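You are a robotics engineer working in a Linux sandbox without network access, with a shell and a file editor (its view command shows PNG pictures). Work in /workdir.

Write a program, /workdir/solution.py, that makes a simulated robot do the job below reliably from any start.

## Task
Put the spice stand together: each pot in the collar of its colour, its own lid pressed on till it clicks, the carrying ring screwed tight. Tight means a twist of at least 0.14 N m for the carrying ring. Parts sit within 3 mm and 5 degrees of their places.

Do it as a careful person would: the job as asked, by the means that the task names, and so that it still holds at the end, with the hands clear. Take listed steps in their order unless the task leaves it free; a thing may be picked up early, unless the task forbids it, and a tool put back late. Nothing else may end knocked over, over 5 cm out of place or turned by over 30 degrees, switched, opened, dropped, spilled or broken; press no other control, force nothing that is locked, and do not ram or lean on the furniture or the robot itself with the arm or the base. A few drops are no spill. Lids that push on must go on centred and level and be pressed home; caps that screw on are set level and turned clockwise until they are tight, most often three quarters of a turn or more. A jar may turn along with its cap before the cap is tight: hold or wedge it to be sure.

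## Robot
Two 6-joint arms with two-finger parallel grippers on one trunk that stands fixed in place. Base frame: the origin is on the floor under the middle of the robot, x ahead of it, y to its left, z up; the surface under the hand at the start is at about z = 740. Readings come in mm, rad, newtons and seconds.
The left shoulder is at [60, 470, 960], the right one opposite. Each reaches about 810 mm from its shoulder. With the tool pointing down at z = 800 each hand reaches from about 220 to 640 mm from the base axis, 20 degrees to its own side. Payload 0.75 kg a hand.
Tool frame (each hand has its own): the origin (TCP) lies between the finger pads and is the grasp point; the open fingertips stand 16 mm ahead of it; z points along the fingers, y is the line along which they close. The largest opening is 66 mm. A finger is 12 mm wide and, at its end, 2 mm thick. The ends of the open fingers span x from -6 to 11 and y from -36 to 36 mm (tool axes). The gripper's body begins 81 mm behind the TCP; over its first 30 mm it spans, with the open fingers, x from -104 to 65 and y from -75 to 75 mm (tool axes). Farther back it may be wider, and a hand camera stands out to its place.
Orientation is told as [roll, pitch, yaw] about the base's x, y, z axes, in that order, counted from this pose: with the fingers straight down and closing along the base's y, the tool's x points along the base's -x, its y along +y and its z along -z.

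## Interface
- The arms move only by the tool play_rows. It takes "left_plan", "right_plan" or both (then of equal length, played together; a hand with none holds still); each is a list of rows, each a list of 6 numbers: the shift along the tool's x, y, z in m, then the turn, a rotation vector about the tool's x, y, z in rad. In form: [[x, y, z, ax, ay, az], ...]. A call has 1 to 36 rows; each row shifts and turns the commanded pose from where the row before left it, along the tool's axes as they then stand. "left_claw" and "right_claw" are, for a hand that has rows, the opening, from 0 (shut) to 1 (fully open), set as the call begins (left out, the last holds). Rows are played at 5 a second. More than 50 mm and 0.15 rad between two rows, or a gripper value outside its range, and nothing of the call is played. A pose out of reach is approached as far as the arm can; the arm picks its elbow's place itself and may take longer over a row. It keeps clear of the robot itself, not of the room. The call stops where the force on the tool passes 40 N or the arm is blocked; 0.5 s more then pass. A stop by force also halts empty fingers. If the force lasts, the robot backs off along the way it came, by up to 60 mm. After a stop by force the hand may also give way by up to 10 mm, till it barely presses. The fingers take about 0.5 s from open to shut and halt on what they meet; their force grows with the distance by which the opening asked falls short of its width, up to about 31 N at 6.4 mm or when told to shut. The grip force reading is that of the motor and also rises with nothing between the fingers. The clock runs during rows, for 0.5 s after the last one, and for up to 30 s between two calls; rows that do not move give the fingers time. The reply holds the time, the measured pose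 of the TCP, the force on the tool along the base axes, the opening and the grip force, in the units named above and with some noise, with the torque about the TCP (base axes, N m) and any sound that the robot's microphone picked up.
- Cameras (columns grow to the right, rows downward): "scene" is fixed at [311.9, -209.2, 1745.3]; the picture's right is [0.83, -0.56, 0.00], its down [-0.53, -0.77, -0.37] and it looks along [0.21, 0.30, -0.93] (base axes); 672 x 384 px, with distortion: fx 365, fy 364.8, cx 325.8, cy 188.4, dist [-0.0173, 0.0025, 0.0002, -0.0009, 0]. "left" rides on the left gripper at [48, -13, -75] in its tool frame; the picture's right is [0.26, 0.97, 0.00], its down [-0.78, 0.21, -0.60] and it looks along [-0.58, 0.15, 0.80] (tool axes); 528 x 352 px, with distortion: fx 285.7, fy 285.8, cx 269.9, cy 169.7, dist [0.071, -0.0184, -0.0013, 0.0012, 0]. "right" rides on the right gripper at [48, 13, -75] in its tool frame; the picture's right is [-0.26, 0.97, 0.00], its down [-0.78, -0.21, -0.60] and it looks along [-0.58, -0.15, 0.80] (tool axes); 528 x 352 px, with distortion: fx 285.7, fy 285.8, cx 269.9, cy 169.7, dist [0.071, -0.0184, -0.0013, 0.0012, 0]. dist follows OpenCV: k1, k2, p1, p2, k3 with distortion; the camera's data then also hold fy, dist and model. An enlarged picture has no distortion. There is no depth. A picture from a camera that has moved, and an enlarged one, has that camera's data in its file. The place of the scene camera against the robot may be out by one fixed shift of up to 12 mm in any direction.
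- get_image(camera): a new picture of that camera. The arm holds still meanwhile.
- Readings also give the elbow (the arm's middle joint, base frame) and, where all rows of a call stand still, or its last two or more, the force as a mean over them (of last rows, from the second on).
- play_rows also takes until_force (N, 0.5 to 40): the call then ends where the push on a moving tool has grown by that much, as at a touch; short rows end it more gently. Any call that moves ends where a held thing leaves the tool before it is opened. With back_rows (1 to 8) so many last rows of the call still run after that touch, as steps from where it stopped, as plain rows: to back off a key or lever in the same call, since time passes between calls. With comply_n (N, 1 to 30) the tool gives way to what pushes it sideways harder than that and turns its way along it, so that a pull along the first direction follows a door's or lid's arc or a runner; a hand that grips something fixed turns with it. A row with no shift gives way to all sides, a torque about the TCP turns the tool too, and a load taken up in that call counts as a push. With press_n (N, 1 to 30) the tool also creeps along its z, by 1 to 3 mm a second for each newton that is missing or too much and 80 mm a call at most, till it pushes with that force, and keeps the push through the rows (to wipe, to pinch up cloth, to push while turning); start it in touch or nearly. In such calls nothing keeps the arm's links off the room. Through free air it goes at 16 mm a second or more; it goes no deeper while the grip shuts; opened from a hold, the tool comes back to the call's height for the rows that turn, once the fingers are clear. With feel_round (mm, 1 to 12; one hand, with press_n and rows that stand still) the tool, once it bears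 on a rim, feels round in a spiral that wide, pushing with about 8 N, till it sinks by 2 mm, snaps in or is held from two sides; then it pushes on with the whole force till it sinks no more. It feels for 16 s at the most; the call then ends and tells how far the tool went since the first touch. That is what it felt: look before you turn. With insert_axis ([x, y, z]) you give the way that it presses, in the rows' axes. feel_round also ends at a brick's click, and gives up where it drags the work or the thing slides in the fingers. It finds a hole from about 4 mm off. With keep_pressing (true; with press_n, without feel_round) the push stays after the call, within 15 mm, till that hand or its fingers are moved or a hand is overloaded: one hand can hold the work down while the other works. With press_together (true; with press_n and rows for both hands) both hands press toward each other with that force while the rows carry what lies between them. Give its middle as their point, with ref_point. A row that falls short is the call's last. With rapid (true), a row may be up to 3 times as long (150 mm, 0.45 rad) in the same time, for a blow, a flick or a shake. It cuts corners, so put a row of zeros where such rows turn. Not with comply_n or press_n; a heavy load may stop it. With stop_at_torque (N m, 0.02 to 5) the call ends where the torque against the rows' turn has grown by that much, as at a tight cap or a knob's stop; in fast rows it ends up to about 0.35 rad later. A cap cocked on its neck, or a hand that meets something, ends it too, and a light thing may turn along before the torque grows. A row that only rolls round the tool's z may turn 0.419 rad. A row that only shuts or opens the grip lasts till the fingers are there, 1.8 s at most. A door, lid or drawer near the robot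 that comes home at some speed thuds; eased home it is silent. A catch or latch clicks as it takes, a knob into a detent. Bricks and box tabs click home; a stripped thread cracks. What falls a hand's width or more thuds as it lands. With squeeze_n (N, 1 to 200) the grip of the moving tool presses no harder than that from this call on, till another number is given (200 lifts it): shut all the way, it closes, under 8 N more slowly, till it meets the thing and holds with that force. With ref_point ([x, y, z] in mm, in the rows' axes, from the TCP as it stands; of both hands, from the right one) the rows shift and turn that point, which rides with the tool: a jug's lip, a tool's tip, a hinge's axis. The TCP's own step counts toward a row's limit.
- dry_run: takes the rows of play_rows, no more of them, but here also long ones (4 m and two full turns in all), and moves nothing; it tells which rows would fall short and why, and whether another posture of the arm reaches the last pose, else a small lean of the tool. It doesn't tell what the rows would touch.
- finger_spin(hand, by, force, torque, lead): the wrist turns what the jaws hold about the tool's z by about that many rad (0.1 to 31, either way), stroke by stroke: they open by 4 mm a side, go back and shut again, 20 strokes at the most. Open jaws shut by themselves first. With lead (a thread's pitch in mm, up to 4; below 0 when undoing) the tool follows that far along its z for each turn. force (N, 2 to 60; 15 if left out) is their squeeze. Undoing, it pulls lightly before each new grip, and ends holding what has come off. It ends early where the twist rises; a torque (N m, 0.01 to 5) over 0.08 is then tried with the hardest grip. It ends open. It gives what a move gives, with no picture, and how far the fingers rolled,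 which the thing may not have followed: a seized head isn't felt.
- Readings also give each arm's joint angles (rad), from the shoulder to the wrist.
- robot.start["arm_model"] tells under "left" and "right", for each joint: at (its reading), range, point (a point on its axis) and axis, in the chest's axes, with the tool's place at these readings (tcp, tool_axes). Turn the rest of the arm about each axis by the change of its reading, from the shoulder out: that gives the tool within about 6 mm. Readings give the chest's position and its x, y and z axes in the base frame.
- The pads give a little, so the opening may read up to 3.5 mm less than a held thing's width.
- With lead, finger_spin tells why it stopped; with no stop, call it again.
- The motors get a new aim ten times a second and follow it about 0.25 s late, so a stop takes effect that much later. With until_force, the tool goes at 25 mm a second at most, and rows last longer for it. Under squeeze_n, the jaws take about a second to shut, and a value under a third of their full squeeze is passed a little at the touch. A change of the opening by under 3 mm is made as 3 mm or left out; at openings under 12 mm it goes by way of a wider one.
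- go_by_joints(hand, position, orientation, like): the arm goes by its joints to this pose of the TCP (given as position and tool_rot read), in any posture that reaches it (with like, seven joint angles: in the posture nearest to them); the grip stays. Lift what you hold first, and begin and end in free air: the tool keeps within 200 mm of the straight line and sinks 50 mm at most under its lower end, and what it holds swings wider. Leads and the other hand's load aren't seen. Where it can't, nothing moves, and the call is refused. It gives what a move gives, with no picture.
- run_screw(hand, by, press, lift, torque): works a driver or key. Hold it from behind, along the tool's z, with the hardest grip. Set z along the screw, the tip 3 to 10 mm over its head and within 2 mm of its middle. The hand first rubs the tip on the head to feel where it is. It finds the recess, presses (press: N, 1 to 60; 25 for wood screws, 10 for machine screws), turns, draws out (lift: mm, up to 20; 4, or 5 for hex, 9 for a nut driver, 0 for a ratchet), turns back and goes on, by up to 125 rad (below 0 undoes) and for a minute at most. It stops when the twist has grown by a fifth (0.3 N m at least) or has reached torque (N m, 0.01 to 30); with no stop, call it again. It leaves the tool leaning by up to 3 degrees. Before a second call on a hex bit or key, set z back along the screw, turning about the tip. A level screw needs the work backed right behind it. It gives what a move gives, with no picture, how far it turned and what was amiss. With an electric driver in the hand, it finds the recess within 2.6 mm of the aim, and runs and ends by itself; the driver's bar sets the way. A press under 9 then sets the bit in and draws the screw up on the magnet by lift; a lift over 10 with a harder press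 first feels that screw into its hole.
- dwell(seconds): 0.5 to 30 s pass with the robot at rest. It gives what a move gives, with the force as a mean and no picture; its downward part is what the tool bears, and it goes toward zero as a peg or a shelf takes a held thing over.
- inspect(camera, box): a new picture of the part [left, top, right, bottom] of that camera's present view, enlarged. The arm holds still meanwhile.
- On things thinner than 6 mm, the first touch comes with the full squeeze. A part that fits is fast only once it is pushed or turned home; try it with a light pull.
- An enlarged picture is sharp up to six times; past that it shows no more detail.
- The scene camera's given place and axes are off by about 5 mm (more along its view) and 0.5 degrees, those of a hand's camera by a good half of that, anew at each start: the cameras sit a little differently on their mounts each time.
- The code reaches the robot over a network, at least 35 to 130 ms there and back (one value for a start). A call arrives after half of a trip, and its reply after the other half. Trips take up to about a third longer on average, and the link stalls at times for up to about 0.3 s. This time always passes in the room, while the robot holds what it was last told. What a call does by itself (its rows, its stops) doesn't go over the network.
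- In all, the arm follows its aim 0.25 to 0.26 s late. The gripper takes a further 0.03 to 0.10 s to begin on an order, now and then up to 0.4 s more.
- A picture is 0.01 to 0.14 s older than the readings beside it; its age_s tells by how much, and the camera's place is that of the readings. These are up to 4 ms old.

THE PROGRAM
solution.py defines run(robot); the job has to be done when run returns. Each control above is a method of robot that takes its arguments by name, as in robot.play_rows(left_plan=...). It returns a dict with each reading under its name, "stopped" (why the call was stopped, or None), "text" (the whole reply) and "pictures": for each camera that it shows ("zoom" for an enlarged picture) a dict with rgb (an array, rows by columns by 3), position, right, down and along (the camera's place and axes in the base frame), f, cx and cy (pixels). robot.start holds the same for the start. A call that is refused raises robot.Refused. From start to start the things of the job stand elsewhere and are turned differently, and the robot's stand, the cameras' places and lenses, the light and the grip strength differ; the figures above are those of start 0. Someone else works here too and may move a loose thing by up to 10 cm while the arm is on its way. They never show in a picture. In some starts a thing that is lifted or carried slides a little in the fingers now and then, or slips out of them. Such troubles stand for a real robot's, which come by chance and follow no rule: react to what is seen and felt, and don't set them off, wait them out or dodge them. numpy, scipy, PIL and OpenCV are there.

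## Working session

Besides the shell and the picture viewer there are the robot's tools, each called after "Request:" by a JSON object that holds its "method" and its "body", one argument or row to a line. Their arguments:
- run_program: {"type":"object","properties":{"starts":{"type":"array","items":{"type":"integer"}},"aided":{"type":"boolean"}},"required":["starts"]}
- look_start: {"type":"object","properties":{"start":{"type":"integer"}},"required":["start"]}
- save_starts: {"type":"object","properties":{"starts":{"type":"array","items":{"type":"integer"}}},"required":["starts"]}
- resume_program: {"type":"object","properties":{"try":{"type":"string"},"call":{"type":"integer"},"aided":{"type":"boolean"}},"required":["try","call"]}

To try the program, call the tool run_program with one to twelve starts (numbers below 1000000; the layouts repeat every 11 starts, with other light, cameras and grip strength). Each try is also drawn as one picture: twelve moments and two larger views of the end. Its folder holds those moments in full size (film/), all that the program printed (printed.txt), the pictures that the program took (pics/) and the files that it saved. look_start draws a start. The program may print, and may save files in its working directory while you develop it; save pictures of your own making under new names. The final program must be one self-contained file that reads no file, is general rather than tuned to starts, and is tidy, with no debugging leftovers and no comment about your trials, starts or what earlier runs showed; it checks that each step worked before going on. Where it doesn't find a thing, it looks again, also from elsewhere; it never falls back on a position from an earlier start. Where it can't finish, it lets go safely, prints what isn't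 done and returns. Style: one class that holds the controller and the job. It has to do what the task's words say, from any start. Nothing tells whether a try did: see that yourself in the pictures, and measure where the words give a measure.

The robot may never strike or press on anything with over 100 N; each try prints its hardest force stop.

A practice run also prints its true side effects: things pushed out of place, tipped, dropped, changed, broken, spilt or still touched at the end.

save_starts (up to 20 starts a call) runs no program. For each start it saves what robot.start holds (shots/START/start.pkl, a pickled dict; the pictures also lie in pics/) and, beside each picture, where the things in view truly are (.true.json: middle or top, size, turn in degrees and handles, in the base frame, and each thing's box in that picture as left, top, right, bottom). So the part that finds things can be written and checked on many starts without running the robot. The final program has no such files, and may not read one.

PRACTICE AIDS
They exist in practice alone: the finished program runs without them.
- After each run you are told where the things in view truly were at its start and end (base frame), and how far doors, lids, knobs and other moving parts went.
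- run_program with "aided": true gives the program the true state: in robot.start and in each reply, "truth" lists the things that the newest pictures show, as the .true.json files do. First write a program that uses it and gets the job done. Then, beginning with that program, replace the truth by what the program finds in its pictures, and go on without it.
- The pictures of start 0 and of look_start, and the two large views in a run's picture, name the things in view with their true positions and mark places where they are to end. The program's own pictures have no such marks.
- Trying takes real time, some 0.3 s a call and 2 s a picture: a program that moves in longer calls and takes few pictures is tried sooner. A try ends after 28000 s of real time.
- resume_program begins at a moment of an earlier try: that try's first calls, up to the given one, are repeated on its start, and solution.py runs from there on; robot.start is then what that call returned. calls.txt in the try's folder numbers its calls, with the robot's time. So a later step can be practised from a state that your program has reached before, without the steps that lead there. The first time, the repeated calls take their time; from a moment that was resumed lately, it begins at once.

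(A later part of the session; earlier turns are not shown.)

```bash
cd /workdir && ls -la . src dev && cat src/build.sh && cat src/a_geom.py
```

```text
.:
total 96
drwxr-xr-x  8 agent agent  4096 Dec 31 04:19 .
drwxr-xr-x 22 root  root   4096 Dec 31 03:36 ..
drwxr-xr-x  2 agent agent  4096 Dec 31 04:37 dev
drwxr-xr-x  2 agent agent  4096 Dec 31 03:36 pics
drwxr-xr-x 30 agent agent  4096 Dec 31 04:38 runs
drwxr-xr-x 22 agent agent  4096 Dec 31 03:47 shots
-rw-r--r--  1 agent agent 54212 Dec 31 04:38 solution.py
drwxr-xr-x  2 agent agent  4096 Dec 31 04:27 src
drwxr-xr-x  3 agent agent  4096 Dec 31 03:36 start0
-rw-r--r--  1 agent agent   324 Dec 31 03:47 tt.py

dev:
total 168
drwxr-xr-x 2 agent agent  4096 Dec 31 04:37 .
drwxr-xr-x 8 agent agent  4096 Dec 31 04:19 ..
-rw-r--r-- 1 agent agent 13752 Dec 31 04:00 all0.py
-rw-r--r-- 1 agent agent  1339 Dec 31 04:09 an10.py
-rw-r--r-- 1 agent agent  1641 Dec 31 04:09 an10b.py
-rw-r--r-- 1 agent agent  3017 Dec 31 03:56 base.py
-rw-r--r-- 1 agent agent   703 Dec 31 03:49 e1.py
-rw-r--r-- 1 agent agent  1001 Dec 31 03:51 e2.py
-rw-r--r-- 1 agent agent   572 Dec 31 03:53 e3.py
-rw-r--r-- 1 agent agent  1868 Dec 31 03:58 e4.py
-rw-r--r-- 1 agent agent   698 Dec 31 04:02 e5.py
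-rw-r--r-- 1 agent agent  1391 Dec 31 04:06 e6.py
-rw-r--r-- 1 agent agent  1324 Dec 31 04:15 e7.py
-rw-r--r-- 1 agent agent  3783 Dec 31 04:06 fit_fingers.py
-rw-r--r-- 1 agent agent  2112 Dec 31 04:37 fitshape.py
-rw-r--r-- 1 agent agent  2260 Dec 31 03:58 kin.py
-rw-r--r-- 1 agent agent 52529 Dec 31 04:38 lib.py
-rw-r--r-- 1 agent agent   646 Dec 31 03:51 mont.py
-rw-r--r-- 1 agent agent  1066 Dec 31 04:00 shapes0.py
-rw-r--r-- 1 agent agent  4842 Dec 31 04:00 vis0.py
-rw-r--r-- 1 agent agent  2567 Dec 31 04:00 vis1.py
-rw-r--r-- 1 agent agent   865 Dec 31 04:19 x1.py
-rw-r--r-- 1 agent agent  1683 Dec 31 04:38 x2.py
-rw-r--r-- 1 agent agent   947 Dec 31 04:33 x3.py
-rw-r--r-- 1 agent agent  6052 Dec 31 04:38 xbase.py

src:
total 68
drwxr-xr-x 2 agent agent  4096 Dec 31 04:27 .
drwxr-xr-x 8 agent agent  4096 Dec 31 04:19 ..
-rw-r--r-- 1 agent agent  5833 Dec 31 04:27 a_geom.py
-rw-r--r-- 1 agent agent 14877 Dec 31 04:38 b_vision.py
-rwxr-xr-x 1 agent agent   300 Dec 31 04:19 build.sh
-rw-r--r-- 1 agent agent 17076 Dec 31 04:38 c_ctrl.py
-rw-r--r-- 1 agent agent  8691 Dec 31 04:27 d_plan.py
#!/bin/sh
# usage: src/build.sh [experiment]  -> solution.py
cd /workdir
if [ -n "$1" ]; then cat src/[a-y]_*.py dev/xbase.py dev/$1.py > solution.py; else cat src/[a-z]_*.py > solution.py; fi
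cat src/[a-y]_*.py dev/xbase.py > dev/lib.py
python3 -c "import ast;ast.parse(open('solution.py').read())"
"""Puts the spice stand together: pots into their collars, lids pressed on, carrying ring screwed tight.

Things are found by fitting their outlines to camera pictures. Every fit also feeds a Kalman filter
that learns how far the arms and cameras truly lie from their readings. Lengths are in mm, angles in rad.
"""
from collections import namedtuple
from functools import lru_cache
from itertools import product
from types import SimpleNamespace

import cv2
import numpy as np
from numpy.lib.stride_tricks import sliding_window_view
from numpy.linalg import inv, norm
from scipy.ndimage import gaussian_filter1d

DEG = np.pi / 180
UP = np.array([0.0, 0.0, 1.0])
ORIGIN = np.zeros(3)


# ---------------------------------------------------------------- rigid motions

def unit(v):
    return v / np.maximum(norm(v, axis=-1, keepdims=True), 1e-12)


def wrap(angle):
    return (angle + np.pi) % (2 * np.pi) - np.pi


def shift(x=0.0, y=0.0, z=0.0):
    pose = np.eye(4)
    pose[:3, 3] = x, y, z
    return pose


def turn(x=0.0, y=0.0, z=0.0):
    """The pose that turns by the rotation vector (x, y, z)."""
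    pose = np.eye(4)
    pose[:3, :3] = cv2.Rodrigues(np.array([x, y, z], float))[0]
    return pose


def rotation_vector(pose):
    m = pose[:3, :3]
    axis = np.array([m[2, 1] - m[1, 2], m[0, 2] - m[2, 0], m[1, 0] - m[0, 1]]) / 2
    sine, cosine = norm(axis), (np.trace(m) - 1) / 2
    if cosine < -0.99:
        return cv2.Rodrigues(np.ascontiguousarray(m))[0].ravel()
    return axis * np.arctan2(sine, cosine) / max(sine, 1e-12)


def carry(pose, points):
    return np.asarray(points, float) @ pose[:3, :3].T + pose[:3, 3]


def nudge(pose, step, pivot=ORIGIN):
    """Shifts a pose by step[:3] and turns it by step[3:] about its own point `pivot`."""
    at = carry(pose, pivot)
    return shift(*(at + step[:3])) @ turn(*step[3:]) @ shift(*-at) @ pose


def difference(goal, pose, pivot=ORIGIN):
    """The step with which nudge() takes `pose` to `goal`."""
    return np.r_[carry(goal, pivot) - carry(pose, pivot), rotation_vector(goal @ inv(pose))]


def tilt_of(pose):
    return np.arccos(np.clip(pose[2, 2], -1, 1))


def levelled(pose, pivot=ORIGIN):
    """The nearest pose whose z axis points straight up."""
    return nudge(pose, np.r_[ORIGIN, unit(np.cross(pose[:3, 2], UP)) * tilt_of(pose)], pivot)


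def heading(vector):
    return np.arctan2(vector[1], vector[0])


# ---------------------------------------------------------------- the arms

HANDS = ("left", "right")
SHOULDER = {"left": np.array([60.0, 470.0, 960.0]), "right": np.array([60.0, -470.0, 960.0])}
JOINT_SIGN = {"left": np.array([-1, 1, 1, -1, 1, -1.0]), "right": np.ones(6)}
UPPER_ARM, FOREARM, WRIST_TO_TCP, ELBOW_CRANK = 305.94, 300.0, 200.0, 0.1974
JOINT_LOW = np.array([-2.6, -1.2, 0.5, -2.3, 0.25, -2.98])
JOINT_HIGH = np.array([2.6, 1.19, 2.7, 2.3, 2.1, 2.98])
FINGERS_DOWN = np.diag([-1.0, 1.0, -1.0, 1.0])
FULL_OPENING, FINGERTIP = 66.0, np.array([2.5, 0.0, 16.0])


def joint_frames(hand, q):
    """The frame after each joint; the last one is the tool's."""
    links = (shift(*SHOULDER[hand]) @ turn(z=q[0]), turn(y=q[1] + ELBOW_CRANK),
             shift(z=UPPER_ARM) @ turn(y=q[2] - ELBOW_CRANK), turn(z=q[3]),
             shift(z=FOREARM) @ turn(y=q[4]), shift(z=WRIST_TO_TCP) @ turn(z=q[5]))
    frames = [links[0]]
    for link in links[1:]:
        frames.append(frames[-1] @ link)
    return frames


def forward(hand, q):
    return joint_frames(hand, q)[-1]


def jacobian(hand, q, point):
    """How a point that rides on the hand shifts and turns with each joint."""
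    frames = joint_frames(hand, q)
    axes = np.array([frame[:3, k] for frame, k in zip(frames, (2, 1, 1, 2, 1, 2))])
    levers = point - np.array([frame[:3, 3] for frame in frames])
    return np.vstack([np.cross(axes, levers).T, axes.T])


def inverse(hand, tool):
    """Joint angles with the elbow up and the wrist bent down, or None beyond the arm's length."""
    wrist = tool[:3, 3] - WRIST_TO_TCP * tool[:3, 2] - SHOULDER[hand]
    cosine = (wrist @ wrist - UPPER_ARM ** 2 - FOREARM ** 2) / (2 * UPPER_ARM * FOREARM)
    if abs(cosine) > 1:
        return None
    bend, swing = np.arccos(cosine), heading(wrist)
    lean = np.arctan2(np.hypot(*wrist[:2]), wrist[2])
    lean -= np.arctan2(FOREARM * np.sin(bend), UPPER_ARM + FOREARM * cosine)
    m = turn(y=-lean - bend) @ turn(z=-swing) @ tool
    return np.array([swing, lean - ELBOW_CRANK, bend + ELBOW_CRANK,
                     heading(m[:3, 2]), tilt_of(m), np.arctan2(m[2, 1], -m[2, 0])])


def pose_from_reading(position, rpy):
    return shift(*position) @ turn(z=rpy[2]) @ turn(y=rpy[1]) @ turn(x=rpy[0]) @ FINGERS_DOWN


def rpy_of(tool):
    m = tool @ FINGERS_DOWN
    return [float(np.arctan2(m[2, 1], m[2, 2])), float(-np.arcsin(m[2, 0])), float(heading(m[:3, 0]))]


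def finger_corners(opening):
    """The corners of both fingers in the tool frame."""
    half = opening / 2
    one = [(x, half + y, z) for z, xs, ys in ((16, (-2.4, 7.3), (0, 2.8)), (-14, (-13, 13.5), (2.9, 16)),
                                              (-58, (-31, 31), (4, 30))) for x in xs for y in ys]
    return [np.array(one) * (1, side, 1) for side in (1, -1)]


@lru_cache
def hand_points(opening):
    """Points on the outside of a hand in the tool frame; the first eight are the fingertips' corners."""
    tip, middle, root = np.concatenate([corners.reshape(3, 4, 3) for corners in finger_corners(opening)], axis=1)
    fingers = [a + (b - a) * k for a, b in ((tip, middle), (middle, root)) for k in (0, 0.33, 0.67)] + [root]
    rail = product((-25, 25), range(-75, 76, 25), [-81])
    camera = product((42, 66), (-25, 0, 25), [-70])
    housing = product((-104, -65), (-45, -15, 15, 45), (-81, -135))
    return np.vstack(fingers + [list(rail), list(camera), list(housing)])
```

```bash
cd /workdir && cat src/b_vision.py
```

```text
# ---------------------------------------------------------------- outlines of the parts

def lathe(profile, smooth=(), bands=(), at=(0, 0)):
    """A turned part from its (radius, height) profile; `smooth` lists the corners that show no edge."""
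    segments = list(zip(profile[:-1], profile[1:]))
    rims = [corner for i, corner in enumerate(profile) if corner[0] > 0 and i not in smooth] + list(bands)
    return SimpleNamespace(faces=[(at, a, b) for a, b in segments], circles=[(at, r, z) for r, z in rims],
                           walls=[(at, a, b) for a, b in segments if b[1] > a[1]], lines=[], torus=None)


def circle(radius, z, count=12, at=(0, 0)):
    angles = np.arange(count) * 2 * np.pi / count
    return np.column_stack([at[0] + radius * np.cos(angles), at[1] + radius * np.sin(angles), np.full(count, z)])


def part(name, pieces, height, hull, **more):
    fields = {key: sum((getattr(piece, key) for piece in pieces), []) for key in ("faces", "circles", "walls", "lines")}
    middle = np.array([0, 0, height / 2])
    return SimpleNamespace(**{"torus": None, **fields, **more}, name=name, height=height, middle=middle, hull=hull,
                           size=norm(hull - middle, axis=1).max())


COLOURS = ("red", "green", "blue", "white")
COLLARS = [56 * np.array([np.cos(a), np.sin(a)]) for a in np.array([135, 45, -45, -135]) * DEG]
COLLAR_FLOOR, COLLAR_TOP, BOSS_TOP, LID_SEAT = 8.0, 19.8, 22.0, 32.0
POT = part("pot", [lathe([(0, 0), (24, 0), (24, 37.8), (22, 37.8), (22, 3), (0, 3)], (4,),
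                         [(24.05, 14.6), (24.05, 32.8)])],
           38, np.vstack([circle(24, 0), circle(24, 38)]), paint=circle(24.2, 25, 36))
LID = part("lid", [lathe([(0, 0), (19, 0), (21.5, 6), (24.5, 6), (24.5, 7.9), (21.85, 7.9), (4.5, 13), (7.4, 17.2),
                          (7.4, 25.7), (4, 29), (0, 29)], (2, 6, 7))],
           29, np.vstack([circle(19, 0), circle(24.5, 7), circle(4.5, 29, 6)]), paint=circle(16, 11, 36))
RING = part("ring", [lathe([(0, 0.01), (4, 0), (13, 0), (13, 4), (8, 10), (5, 18), (4.5, 52), (7.5, 57), (3, 62)],
                           (5, 6, 8))],
            99, np.vstack([circle(13, 0), circle(13, 4), carry(shift(z=79) @ turn(x=90 * DEG), circle(19.5, 4)),
                           carry(shift(z=79) @ turn(x=90 * DEG), circle(19.5, -4))]), torus=(79, 16.5, 4))
STAND = part("stand", [lathe([(0, 2.2), (90.6, 2.2), (91, 7.9), (0, 7.9)]),
                       lathe([(15.7, 7.9), (13.1, 13), (13.1, 21.8), (2.8, 21.8), (2.8, 32), (0, 32)], (1,))]
             + [lathe([(27.6, 7.9), (27.6, COLLAR_TOP), (25.55, COLLAR_TOP), (25.55, 7.95), (0, 7.95)], at=at)
                for at in COLLARS],
             32, np.vstack([circle(91, 0, 24), circle(84, COLLAR_TOP, 24), [(0, 0, 32)]]))


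def finger_shape(opening):
    """The three edges of each finger that the hand's own camera sees against the room."""
    y = opening / 2 - 0.1
    edges = (((-1.4, y, 16), (6.3, y, 16)), ((-2.9, y + 0.15, 14.5), (-13, y + 2.95, -14)),
             ((7.5, y + 3.2, 15), (11.3, y + 11.5, -4)))
    lines = [np.array(edge) * (1, side, 1) for edge in edges for side in (1, -1)]
    return SimpleNamespace(faces=[], circles=[], walls=[], lines=lines, torus=None, middle=ORIGIN)


def self_hidden(shape, points, eye):
    """Which points of a shape its own faces hide from the eye (all in the shape's frame)."""
    if not shape.faces:
        return np.zeros(len(points), bool)
    cx, cy, r1, z1, r2, z2 = np.array([(*at, *a, *b) for at, a, b in shape.faces], float).T[:, :, None]
    dx, dy, dz = unit(eye - points).T
    x, y, z = points[:, 0] - cx, points[:, 1] - cy, points[:, 2]
    with np.errstate(all="ignore"):
        t = (z1 - z) / dz
        radius = np.hypot(x + t * dx, y + t * dy)
        hit = (z1 == z2) & (t > 0.5) & (radius > np.minimum(r1, r2)) & (radius < np.maximum(r1, r2))
        slope = (r2 - r1) / (z2 - z1)
        radius = r1 + slope * (z - z1)
        a, b = dx * dx + dy * dy - (slope * dz) ** 2, x * dx + y * dy - radius * slope * dz
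        root = np.sqrt(b * b - a * (x * x + y * y - radius * radius))
        for t in ((root - b) / a, (-root - b) / a):
            hit |= (t > 0.5) & (z + t * dz > np.minimum(z1, z2)) & (z + t * dz < np.maximum(z1, z2))
    return hit.any(axis=0)


def outline(shape, eye, gap):
    """Points about `gap` apart on the edges and silhouettes that show from the eye, and their tangents."""
    points, tangents, lines = [], [], list(shape.lines)
    for at, radius, z in shape.circles:
        count = max(8, int(2 * np.pi * radius / gap))
        points.append(circle(radius, z, count, at))
        tangents.append(np.cross(UP, circle(1, 0, count)))
    for at, (r1, z1), (r2, z2) in shape.walls:
        cosine = (r1 + (r2 - r1) / (z2 - z1) * (eye[2] - z1)) / max(norm(eye[:2] - at), 1e-6)
        for side in (1, -1) if abs(cosine) < 1 else ():
            out = turn(z=heading(eye[:2] - at) + side * np.arccos(cosine))[:3, 0]
            lines.append(((*at, z1) + (r1 + 0.05) * out, (*at, z2) + (r2 + 0.05) * out))
    for a, b in lines:
        count = max(2, int(norm(b - a) / gap))
        points.append(a + (np.arange(count)[:, None] + 0.5) / count * (b - a))
        tangents.append(np.tile(unit(b - a), (count, 1)))
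    if shape.torus:
        z, radius, tube = shape.torus
        angles = np.linspace(-2.6, 2.6, int(5.2 * radius / gap))
        core = np.column_stack([radius * np.sin(angles), 0 * angles, z + radius * np.cos(angles)])
        along = np.column_stack([np.cos(angles), 0 * angles, -np.sin(angles)])
        points += [core + side * tube * unit(np.cross(along, eye - core)) for side in (1, -1)]
        tangents += [along, along]
    points, tangents = np.vstack(points), np.vstack(tangents)
    shown = ~self_hidden(shape, points, eye)
    return points[shown], tangents[shown]


# ---------------------------------------------------------------- fitting outlines to pictures
# `seen` is always a shape's pose in the frame of the view's camera.

DIRECTIONS = 12


def make_view(camera, picture):
    """A picture with its camera's told pose; `covers` will hold what stands in front of the thing sought."""
    rgb = picture["rgb"]
    f, cx, cy = picture["f"], picture["cx"], picture["cy"]
    u, _, v = np.linalg.svd(np.column_stack([picture["right"], picture["down"], picture["along"]]))
    told = shift(*picture["position"])
    told[:3, :3] = u @ v
    tones = np.log(cv2.GaussianBlur(rgb.astype(np.float32), (0, 0), 0.6) + 30)
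    return SimpleNamespace(camera=camera, told=told, f=f, centre=np.array([cx, cy]), rgb=rgb, tones=tones,
                           size=np.array(rgb.shape[1::-1]), covers=[], maps={})


def project(view, points):
    return view.f * points[..., :2] / np.maximum(points[..., 2:], 1.0) + view.centre


def sample(image, pixels):
    x, y = (np.atleast_2d(pixels[..., k]).astype(np.float32) for k in (0, 1))
    return cv2.remap(image, x, y, cv2.INTER_LINEAR, borderMode=cv2.BORDER_REPLICATE)


def in_plain_sight(view, points):
    """Which points (camera frame) lie inside the picture and behind none of the view's covers."""
    pixels = project(view, points)
    clear = (pixels > 4).all(axis=1) & (pixels < view.size - 5).all(axis=1) & (points[:, 2] > 10)
    for corners, distance in view.covers:
        hull = cv2.convexHull(project(view, corners).astype(np.float32))[:, 0]
        sides = unit(np.roll(hull, -1, axis=0) - hull)
        depth = (pixels[:, None, 1] - hull[:, 1]) * sides[:, 0] - (pixels[:, None, 0] - hull[:, 0]) * sides[:, 1]
        clear &= (depth.min(axis=1) < -1.5 * view.f / norm(corners.mean(axis=0))) | (norm(points, axis=1) < distance)
    return clear


def visible_outline(view, shape, seen, gap):
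    points, tangents = outline(shape, inv(seen)[:3, 3], gap)
    clear = in_plain_sight(view, carry(seen, points))
    return points[clear], tangents[clear]


def edges_in_picture(view, seen, points, tangents):
    """Pixels of outline points and the unit normals of the outline there."""
    pixels = project(view, carry(seen, points))
    along = unit(project(view, carry(seen, points + 0.1 * tangents)) - pixels)
    return pixels, np.column_stack([-along[:, 1], along[:, 0]])


def direction_bins(normals):
    return np.rint(np.arctan2(normals[:, 1], normals[:, 0]) / np.pi * DIRECTIONS).astype(int) % DIRECTIONS


def edge_maps(view, scale):
    """For each edge direction a map, from 0 to 1, of where the rescaled picture has such an edge."""
    if scale not in view.maps:
        tones = cv2.resize(view.tones, None, fx=scale, fy=scale,
                           interpolation=cv2.INTER_AREA if scale < 1 else cv2.INTER_LINEAR)
        gx, gy = (cv2.Sobel(tones, cv2.CV_32F, dx, 1 - dx, scale=1 / 8) for dx in (1, 0))
        xx, xy, yy = (gx * gx).sum(axis=2), (gx * gy).sum(axis=2), (gy * gy).sum(axis=2)
        energy, maps = xx + yy, []
        for angle in np.arange(DIRECTIONS) * np.pi / DIRECTIONS:
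            c, s = float(np.cos(angle)), float(np.sin(angle))
            agreement = (c * c * xx + 2 * c * s * xy + s * s * yy) / (energy + 1e-9)
            maps.append(cv2.GaussianBlur(agreement ** 4 * energy / (energy + 0.05 ** 2), (0, 0), 0.7))
        view.maps[scale] = np.array(maps)
    return view.maps[scale]


def slide(view, shape, guesses, reach, grain):
    """Slides each guess up to `reach` mm across the picture in steps of `grain` mm; best matches first."""
    scale = round(max(carry(guesses[0], shape.middle)[2], 50) / view.f / grain, 2)
    span = int(reach / grain)
    maps, pad = edge_maps(view, scale), 2 * span + 1
    windows = sliding_window_view(np.pad(maps, ((0, 0), (pad, pad), (pad, pad))), (pad, pad), (1, 2))
    matches, eye = [], None
    for seen in guesses:
        if eye is None or norm(unit(inv(seen)[:3, 3]) - eye) > 0.12:
            eye = unit(inv(seen)[:3, 3])
            points, tangents = visible_outline(view, shape, seen, shape.size / 11)
        if len(points) < 20:
            continue
        pixels, normals = edges_in_picture(view, seen, points, tangents)
        x, y = np.rint(((pixels + 0.5) * scale - 0.5).clip(0, np.array(maps.shape[:0:-1]))).astype(int).T + pad - span
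        scores = windows[direction_bins(normals), y, x].mean(axis=0)
        row, column = np.unravel_index(scores.argmax(), scores.shape)
        middle = carry(seen, shape.middle)
        pixel = project(view, middle) + np.array([column - span, row - span]) / scale
        ray = unit(np.r_[(pixel - view.centre) / view.f, 1])
        matches.append((scores.max(), turn(*np.cross(unit(middle), ray)) @ seen))
    return [seen for _, seen in sorted(matches, key=lambda match: -match[0])]


def nearest_edges(view, pixels, normals, width):
    """Distance along each normal to the likeliest edge within about `width` pixels, and its strength."""
    steps = np.arange(-2.5 * width - 2, 2.5 * width + 2.01, 0.5)
    grid = pixels[:, None] + steps[None, :, None] * normals[:, None]
    along = normals[:, None, ::-1] * (1, -1)
    profile = sum(sample(view.tones, grid + k * along) for k in (-1.5, 0, 1.5)) / 3
    slope = 2 * norm(gaussian_filter1d(profile, 1.2, axis=1, order=1), axis=2)
    peaks = np.zeros(slope.shape, bool)
    peaks[:, 1:-1] = (slope[:, 1:-1] >= slope[:, :-2]) & (slope[:, 1:-1] > slope[:, 2:])
    best = (peaks * slope / (slope + 0.08) * np.exp(-steps ** 2 / (2 * width ** 2))).argmax(axis=1)
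    best, rows = best.clip(1, len(steps) - 2), np.arange(len(pixels))
    before, at, after = (slope[rows, best + k] for k in (-1, 0, 1))
    distance = steps[best] + 0.25 * np.clip((before - after) / np.minimum(before - 2 * at + after, -1e-9), -1, 1)
    return distance, peaks[rows, best] * at ** 2 / (at ** 2 + 0.06 ** 2)


def refine(view, shape, seen, turn_doubt=0.1, widths=(3, 2, 2, 1.5, 1, 1, 1), gap=2.0):
    """Pulls the outline onto the picture's edges. The score is the share of it that lies on an edge."""
    start, prior = seen, np.diag([1e-3] * 3 + [turn_doubt ** -2] * 3)
    for index, width in enumerate(widths):
        if index % 3 == 0:
            points, tangents = visible_outline(view, shape, seen, gap)
        if len(points) < 25:
            return SimpleNamespace(seen=seen, score=0.0)
        pixels, normals = edges_in_picture(view, seen, points, tangents)
        distance, strength = nearest_edges(view, pixels, normals, width)
        placed = carry(seen, points)
        slopes = np.column_stack([normals, -(normals * placed[:, :2]).sum(axis=1) / placed[:, 2]]) * view.f / placed[:, 2:]
        slopes = np.hstack([slopes, np.cross(placed - carry(seen, shape.middle), slopes)])
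        step, pull = np.zeros(6), prior @ difference(start, seen, shape.middle)
        for _ in range(4):
            weights = strength / (1 + ((distance - slopes @ step) / (0.5 * width)) ** 2)
            information = slopes.T @ (slopes * weights[:, None])
            step = np.linalg.solve(information + prior, slopes.T @ (weights * distance) + pull)
        seen = nudge(seen, step, shape.middle)
    score = float(np.mean(strength * np.exp(-(distance - slopes @ step) ** 2 / 2)))
    return SimpleNamespace(seen=seen, score=score, information=information / 6)


def search(view, shape, guesses, reach, depth, grain=1.0):
    """Fits from each guess, tried `reach` mm across and `depth` mm along the line of sight; best first."""
    fits = []
    for seen in guesses:
        ray = unit(carry(seen, shape.middle))
        stride = max(2.0, grain * norm(carry(seen, shape.middle)) / shape.size)
        steps = np.arange(-round(depth / stride), round(depth / stride) + 1) * stride
        slid = slide(view, shape, [shift(*ray * step) @ seen for step in steps], reach, grain)
        fits += [refine(view, shape, seen, gap=shape.size / 20) for seen in slid[:2]]
    return sorted(fits, key=lambda fit: -fit.score)


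def tipped(shape, seen, angle):
    """The pose, and the pose tipped by an angle in eight directions across its own axis."""
    axes = carry(seen, circle(angle, 0, 8)) - seen[:3, 3] if angle else []
    return [seen] + [nudge(seen, np.r_[ORIGIN, axis], shape.middle) for axis in axes]


def fit_fingers(view, seen, opening):
    """Finds the hand's own fingers, which tell where the camera truly sits on the hand."""
    shape, maps = finger_shape(opening), edge_maps(view, 0.5)
    points, tangents = visible_outline(view, shape, seen, 1.5)
    bins = direction_bins(edges_in_picture(view, seen, points, tangents)[1])
    moves = np.array(list(product(np.arange(-7, 7.1, 0.5), np.arange(-7, 7.1, 0.5), np.arange(-9, 9.1, 1.0))))
    pixels = np.rint(project(view, carry(seen, points) + moves[:, None]) * 0.5).astype(int)
    x, y = pixels.clip(0, np.array(maps.shape[:0:-1]) - 1).transpose(2, 0, 1)
    best = moves[maps[bins, y, x].mean(axis=1).argmax()]
    return refine(view, shape, shift(*best) @ seen, 0.002, (4, 3, 3, 2, 2, 1.5, 1.5), 1.0)
```

```bash
cd /workdir && cat src/c_ctrl.py
```

```text
# ---------------------------------------------------------------- the controller and the job

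TABLE_Z, BOARD_Z = 740.0, 750.0
LIFT = 65.0
NEAR_LOOK, FAR_LOOK = shift(x=10, z=-50), shift(x=30, z=-105)

# Where a part is gripped on its axis, how wide it is there, how far to open, how far the tool may
# lean from that axis (degrees) and in which turns about it.
Grip = namedtuple("Grip", "height width opening leans spins")
ALL_ROUND = tuple(range(0, 360, 15))
POT_GRIP = Grip(22, 48, 66, (0, 180), ALL_ROUND)
KNOB_GRIP = Grip(20.5, 15, 36, (0, 50), ALL_ROUND)
FLANGE_GRIP = Grip(6.5, 49, 66, (60, 180), ALL_ROUND)
STEM_GRIP = Grip(30, 9, 30, (40, 140), tuple(side + bank for side in (90, 270) for bank in (-25, -12, 0, 12, 25)))
LOOP_GRIP = Grip(79, 41, 60, (0, 0), (90, 270))
STUD_GRIP = Grip(28, 6, 26, (0, 45), ALL_ROUND)


@lru_cache
def grasp_poses(grip):
    """(spin, lean, tool pose in the part's frame) for a grip; the fingertips pass the axis by 3 mm."""
    leans = [lean for lean in range(-175, 181, 5) if grip.leans[0] <= abs(lean) <= grip.leans[1]]
    return [(spin, lean, shift(z=grip.height) @ turn(z=spin * DEG) @ turn(y=lean * DEG) @ FINGERS_DOWN
             @ shift(*(3 * UP - FINGERTIP))) for spin in grip.spins for lean in leans]


def cost_of(option):
    return np.inf if option is None else option.cost


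def cheapest(options):
    return min(options, key=cost_of, default=None)


class SpiceStandJob:
    def __init__(self, robot):
        self.robot, self.reading = robot, robot.start
        self.lens = {camera: make_view(camera, picture) for camera, picture in robot.start["pictures"].items()}
        self.told_mount = {hand: inv(self.told_tool(hand)) @ self.lens[hand].told for hand in HANDS}
        self.aim = {hand: self.joints(hand) for hand in HANDS}
        self.way = {hand: np.ones(6) for hand in HANDS}
        self.lead = {hand: np.array([[-3, -43, -9, -3, -3, -3], [3, -6, 3, 3, 3, 3]]) / 1000 for hand in HANDS}
        self.held, self.things, self.unknowns, self.sounds = {}, [], [], ""
        self.spread = np.zeros((0, 0))
        self.offsets = {hand: self.unknown(np.array([1, 1.5, 1.5, 3, 3, 1]) * DEG, angles=np.zeros(6)) for hand in HANDS}
        self.base = {hand: self.unknown([4, 4, 2] + [0.1 * DEG] * 3) for hand in HANDS}
        self.mount = {hand: self.unknown([3] * 3 + [0.35 * DEG] * 3) for hand in HANDS}
        self.mount["scene"] = self.unknown([9] * 3 + [0.5 * DEG] * 3)
        self.last_looked = {hand: self.joints(hand) for hand in HANDS}

    # ------------------------------------------------------------ where things truly are

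    def unknown(self, doubt, **fields):
        """Adds six unknowns to the filter: the errors of a pose, or of an arm's joint readings."""
        first = len(self.spread)
        self.spread = np.pad(self.spread, (0, 6))
        entry = SimpleNamespace(**{"pose": np.eye(4), "pivot": ORIGIN, "angles": None, **fields}, rows=slice(first, first + 6))
        self.unknowns.append(entry)
        self.doubt(entry, doubt)
        return entry

    def doubt(self, entry, doubt):
        self.spread[entry.rows, :] = self.spread[:, entry.rows] = 0
        self.loosen(entry, doubt)

    def loosen(self, entry, doubt):
        self.spread[entry.rows, entry.rows] += np.diag(np.square(doubt))

    def add_thing(self, shape, colour, pose):
        thing = self.unknown(np.zeros(6), shape=shape, colour=colour, pivot=shape.middle,
                             name=f"{colour} {shape.name}" if colour else shape.name)
        self.suppose(thing, pose)
        self.things.append(thing)
        return thing

    def suppose(self, thing, pose):
        """Starts a thing's pose afresh; one that is nearly upright is taken to stand level."""
        level = tilt_of(pose) < 3.5 * DEG
        thing.pose = levelled(pose, thing.pivot) if level else pose
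        self.doubt(thing, [40, 40, 8] + [0.2 * DEG if level else 0.3] * 2 + [0.3])

    def joints(self, hand):
        return np.delete(self.reading[hand + "_joint angles"], 2) * JOINT_SIGN[hand]

    def told_tool(self, hand):
        return pose_from_reading(self.reading[hand + "_position"], self.reading[hand + "_tool_rot"])

    def corrected(self, hand, told):
        q = self.joints(hand)
        return self.base[hand].pose @ forward(hand, q + self.offsets[hand].angles) @ inv(forward(hand, q)) @ told

    def tool(self, hand):
        return self.corrected(hand, self.told_tool(hand))

    def camera_pose(self, view):
        told = view.told if view.camera == "scene" else self.corrected(view.camera, view.told)
        return told @ self.mount[view.camera].pose

    def camera_on_hand(self, hand):
        return self.told_mount[hand] @ self.mount[hand].pose

    def solve(self, hand, tool):
        """The joint readings at which the tool truly has this pose, or None."""
        q = inverse(hand, inv(self.base[hand].pose) @ tool)
        return None if q is None else q - self.offsets[hand].angles

    def filter_update(self, residual, information):
        """An iterated Kalman step; residual() gives the misfit and its slopes against the unknowns."""
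        total = np.zeros(len(self.spread))
        for _ in range(3):
            misfit, blocks = residual()
            slopes = np.zeros((6, len(total)))
            for entry, block in blocks:
                slopes[:, entry.rows] = block
            gain = self.spread @ slopes.T @ information @ inv(np.eye(6) + slopes @ self.spread @ slopes.T @ information)
            step = -gain @ (misfit - slopes @ total) - total
            total += step
            for entry in self.unknowns:
                if entry.angles is None:
                    entry.pose = nudge(entry.pose, step[entry.rows], entry.pivot)
                else:
                    entry.angles = entry.angles + step[entry.rows]
        self.spread = self.spread - gain @ slopes @ self.spread
        self.spread = (self.spread + self.spread.T) / 2

    def learn(self, view, thing, fit):
        """Takes in a sighting of a resting thing."""
        hand, mount = view.camera, self.mount[view.camera]
        if hand in HANDS:
            travel = min(1.0, np.sqrt(norm(self.joints(hand) - self.last_looked[hand])))
            self.loosen(self.base[hand], travel * np.array([0.5] * 3 + [0] * 3))
            self.loosen(self.offsets[hand], travel * np.array([0.02, 0.05, 0.05, 0.08, 0.08, 0.03]) * DEG)
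            self.last_looked[hand] = self.joints(hand)

        def lever(arm):
            return np.block([[np.eye(3), np.cross(arm, np.eye(3))], [np.zeros((3, 3)), np.eye(3)]])

        def residual():
            camera = self.camera_pose(view)
            point, axes = carry(camera @ fit.seen, thing.pivot), np.kron(np.eye(2), camera[:3, :3])
            blocks = [(thing, -np.eye(6)), (mount, axes @ lever(carry(fit.seen, thing.pivot)))]
            if hand in HANDS:
                blocks += [(self.base[hand], lever(point)),
                           (self.offsets[hand], jacobian(hand, self.joints(hand) + self.offsets[hand].angles, point))]
            return difference(camera @ fit.seen, thing.pose, thing.pivot), blocks

        distance, ray = norm(carry(fit.seen, thing.pivot)), unit(carry(fit.seen, thing.pivot))
        floor = np.diag([0.15 ** 2] * 3 + [(0.25 / thing.shape.size) ** 2] * 3)
        floor[:3, :3] += np.outer(ray, ray) * (0.2 * distance / thing.shape.size) ** 2
        information = fit.information @ inv(np.eye(6) + floor @ fit.information)
        axes = np.kron(np.eye(2), self.camera_pose(view)[:3, :3])
        self.filter_update(residual, axes @ information @ axes.T)

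    def learn_mount(self, hand, fit):
        mount, point = self.mount[hand], carry(fit.seen, FINGERTIP)

        def residual():
            block = np.zeros((6, 6))
            block[:3] = np.hstack([np.eye(3), np.cross(point, np.eye(3))])
            misfit = carry(mount.pose, point) - carry(inv(self.told_mount[hand]), FINGERTIP)
            return np.r_[misfit, ORIGIN], [(mount, block)]

        self.filter_update(residual, np.diag([0.3 ** -2, 0.3 ** -2, 0.6 ** -2, 0, 0, 0]))

    # ------------------------------------------------------------ moving

    def call(self, control, **arguments):
        reply = getattr(self.robot, control)(**arguments)
        if "left_position" in reply:
            self.reading = reply
        self.sounds += reply["text"]
        return reply

    def play(self, hand, rows, opening=None, **options):
        """Plays rows, in several calls if need be; False if the arm was stopped."""
        if opening is not None:
            options[hand + "_claw"] = float(np.clip(opening / FULL_OPENING, 0, 1))
        for first in range(0, len(rows), 36):
            reply = self.call("play_rows", **{hand + "_plan": np.array(rows[first:first + 36], float).tolist()}, **options)
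            if reply["stopped"] or "out of reach" in reply["text"]:
                self.aim[hand] = self.joints(hand)
                return False
        return True

    def wait(self, hand, rows=3, **options):
        return self.play(hand, np.zeros((rows, 6)), **options)

    def drive(self, hand, aims, pace=35.0, rest=1, **options):
        """Takes the motors' aim through these joint angles at `pace` mm a row or less."""
        path = [self.aim[hand]]
        for start, end in zip([self.aim[hand]] + aims[:-1], aims):
            step = difference(forward(hand, end), forward(hand, start))
            count = int(max(norm(step[:3]) / pace, norm(step[3:]) / 0.11, np.abs(end - start).max() / 0.2)) + 1
            path += [start + (end - start) * (k + 1) / count for k in range(count)]
        poses = [forward(hand, q) for q in path]
        moves = [inv(a) @ b for a, b in zip(poses[:-1], poses[1:])] + [np.eye(4)] * rest
        self.aim[hand] = aims[-1]
        return self.play(hand, [np.r_[move[:3, 3] / 1000, rotation_vector(move)] for move in moves], **options)

    def leading(self, hand, q):
        """The aim that brings the joints to q against their friction, given the way each is going."""
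        return q + np.where(self.way[hand] > 0, self.lead[hand][1], self.lead[hand][0])

    def follow(self, hand, path, free=True, **options):
        """Moves through joint angles; a move through free air also updates the leads."""
        before, aims = self.joints(hand), []
        turned, last = np.zeros(6, bool), before
        for q in path:
            way = np.where(np.abs(q - last) > 0.002, np.sign(q - last), self.way[hand])
            turned |= way != self.way[hand]
            slack = way != self.way[hand]
            self.way[hand] = way
            if slack[1:3].any() and np.abs(q - last).max() > 0.02:
                aims.append(self.leading(hand, last))
            aims.append(self.leading(hand, q))
            last = q
        done = self.drive(hand, aims, **options)
        if done and free:
            self.learn_leads(hand, last, turned & (np.abs(last - before).max() < 0.1))
        return done

    def learn_leads(self, hand, wanted, one_sided):
        error, lead = 0.6 * np.clip(wanted - self.joints(hand), -0.02, 0.02), self.lead[hand]
        for side, way in enumerate((-1, 1)):
            lead[side] += error * np.where(self.way[hand] == way, 1, np.where(one_sided, 0.3, 1))
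        overlap = np.maximum(lead[0] - lead[1], 0) / 2
        lead += np.outer([-1, 1], overlap)

    def jump(self, hand, q):
        """Goes to joint angles by the joints, through free air."""
        self.way[hand] = np.where(q >= self.joints(hand), 1.0, -1.0)
        aim = self.leading(hand, q)
        pose = forward(hand, aim)
        reply = self.call("go_by_joints", hand=hand, position=pose[:3, 3].tolist(), orientation=rpy_of(pose),
                          like=np.insert(aim * JOINT_SIGN[hand], 2, 0).tolist())
        self.aim[hand] = self.joints(hand) if reply["stopped"] else aim
        return not reply["stopped"] and self.wait(hand, 2)

    def glide(self, hand, goal, **options):
        """Moves the tool in a straight line."""
        start = self.tool(hand)
        step = difference(goal, start)
        count = int(max(norm(step[:3]) / 20, norm(step[3:]) / 0.1)) + 1
        path = [self.solve(hand, nudge(start, step * (k + 1) / count)) for k in range(count)]
        path = np.unwrap([self.joints(hand)] + [q for q in path if q is not None], axis=0)[1:]
        return len(path) > 0 and self.follow(hand, list(path), **options)

    def edge_over(self, hand, step, rows=1, **options):
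        """Shifts the motors' aim by a small step in base axes, whatever the tool rests on."""
        aim = forward(hand, self.aim[hand])
        moved = inverse(hand, shift(*step) @ aim)
        return moved is not None and self.drive(hand, [moved], max(norm(step) / rows, 0.1) + 0.01, **options)

    def settle(self, hand, goal, within=0.7, height=2.5, point=FINGERTIP):
        """Brings a point of the tool right over its goal."""
        for _ in range(7):
            miss = difference(goal, self.tool(hand), point)
            if abs(miss[2]) > height or norm(miss[:2]) > 3 or norm(miss[3:]) > 2 * DEG:
                self.glide(hand, shift(z=-0.3 * height * np.sign(miss[2])) @ goal, pace=8)
            elif norm(miss[:2]) > within:
                self.edge_over(hand, np.r_[miss[:2], 0])
            else:
                return True
        return False

    def opening(self, hand):
        return self.reading[hand + "_grip_width"]

    # ------------------------------------------------------------ looking

    def view(self, camera, box=None):
        """An undistorted picture of a part of the camera's view, or of all of it."""
        box = np.r_[0, 0, self.lens[camera].size] if box is None else box
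        reply = self.call("inspect", camera=camera, box=[int(side) for side in box])
        return make_view(camera, reply["pictures"]["zoom"])

    def view_of(self, camera, point, radius):
        """An enlarged picture of what lies within `radius` of a point, as far as the camera takes it in."""
        lens = self.lens[camera]
        pose = self.camera_pose(lens) if camera == "scene" else self.tool(camera) @ self.camera_on_hand(camera)
        local = carry(inv(pose), point)
        share = 2 * radius * lens.f * norm(local) / max(local[2], 1) ** 2 / lens.size[1]
        half = lens.size / 2 * np.clip(share, 1 / 6, 1)
        pixel = np.clip(project(lens, local), half, lens.size - half)
        return self.view(camera, np.r_[pixel - half, pixel + half])

    def cover(self, view, thing):
        """Notes what may stand between the camera and this thing."""
        hand, to_camera = view.camera, inv(self.camera_pose(view))
        view.covers = []
        if hand in HANDS:
            to_hand = inv(self.camera_on_hand(hand))
            view.covers = [(carry(to_hand, corners), 0) for corners in finger_corners(self.opening(hand))]
        for other in self.things:
            holder = next((h for h, grip in self.held.items() if grip.thing is other), None)
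            pose = self.tool(holder) @ self.held[holder].pose if holder else other.pose
            corners = carry(to_camera @ pose, other.shape.hull)
            if other is not thing and other.shape is not STAND and corners[:, 2].min() > 10:
                view.covers.append((corners, norm(corners.mean(axis=0))))

    def sight(self, camera, thing, reach=20.0, tip=0.0):
        """Looks for a resting thing within `reach` of where it is thought to be, and learns from it."""
        shape = thing.shape
        view = self.view_of(camera, carry(thing.pose, thing.pivot), shape.size + reach)
        self.cover(view, thing)
        guesses = tipped(shape, inv(self.camera_pose(view)) @ thing.pose, tip)
        fit = next(iter(search(view, shape, guesses, reach, 0.6 * reach, 1.5 if shape is STAND else 1.0)), None)
        self.trace(view, thing, fit)
        if fit is None or fit.score < 0.45:
            return False
        self.learn(view, thing, fit)
        return True

    def sight_held(self, hand):
        """Finds how the held thing sits in the fingers."""
        grip, to_camera = self.held[hand], inv(self.camera_on_hand(hand))
        shape = grip.thing.shape
        view = self.view(hand)
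        view.covers = [(carry(to_camera, corners), 0) for corners in finger_corners(self.opening(hand))]
        pinch = carry(inv(grip.pose), FINGERTIP)
        guesses = [to_camera @ nudge(grip.pose, np.array([0, 0, 0, 0, tip * DEG, 0]), pinch) for tip in (0, -6, 6, -14, 14)]
        fit = next(iter(search(view, shape, guesses, 8, 6, 0.75)), None)
        self.trace(view, grip.thing, fit)
        if fit is None or fit.score < 0.45:
            return False
        grip.pose = inv(to_camera) @ fit.seen
        return True

    def calibrate_mount(self, hand):
        view = self.view(hand)
        fit = fit_fingers(view, inv(self.camera_on_hand(hand)), self.opening(hand))
        self.trace(view, None, fit)
        if fit.score > 0.4:
            self.learn_mount(hand, fit)
        return fit.score > 0.4

    def trace(self, view, thing, fit):
        pass
```

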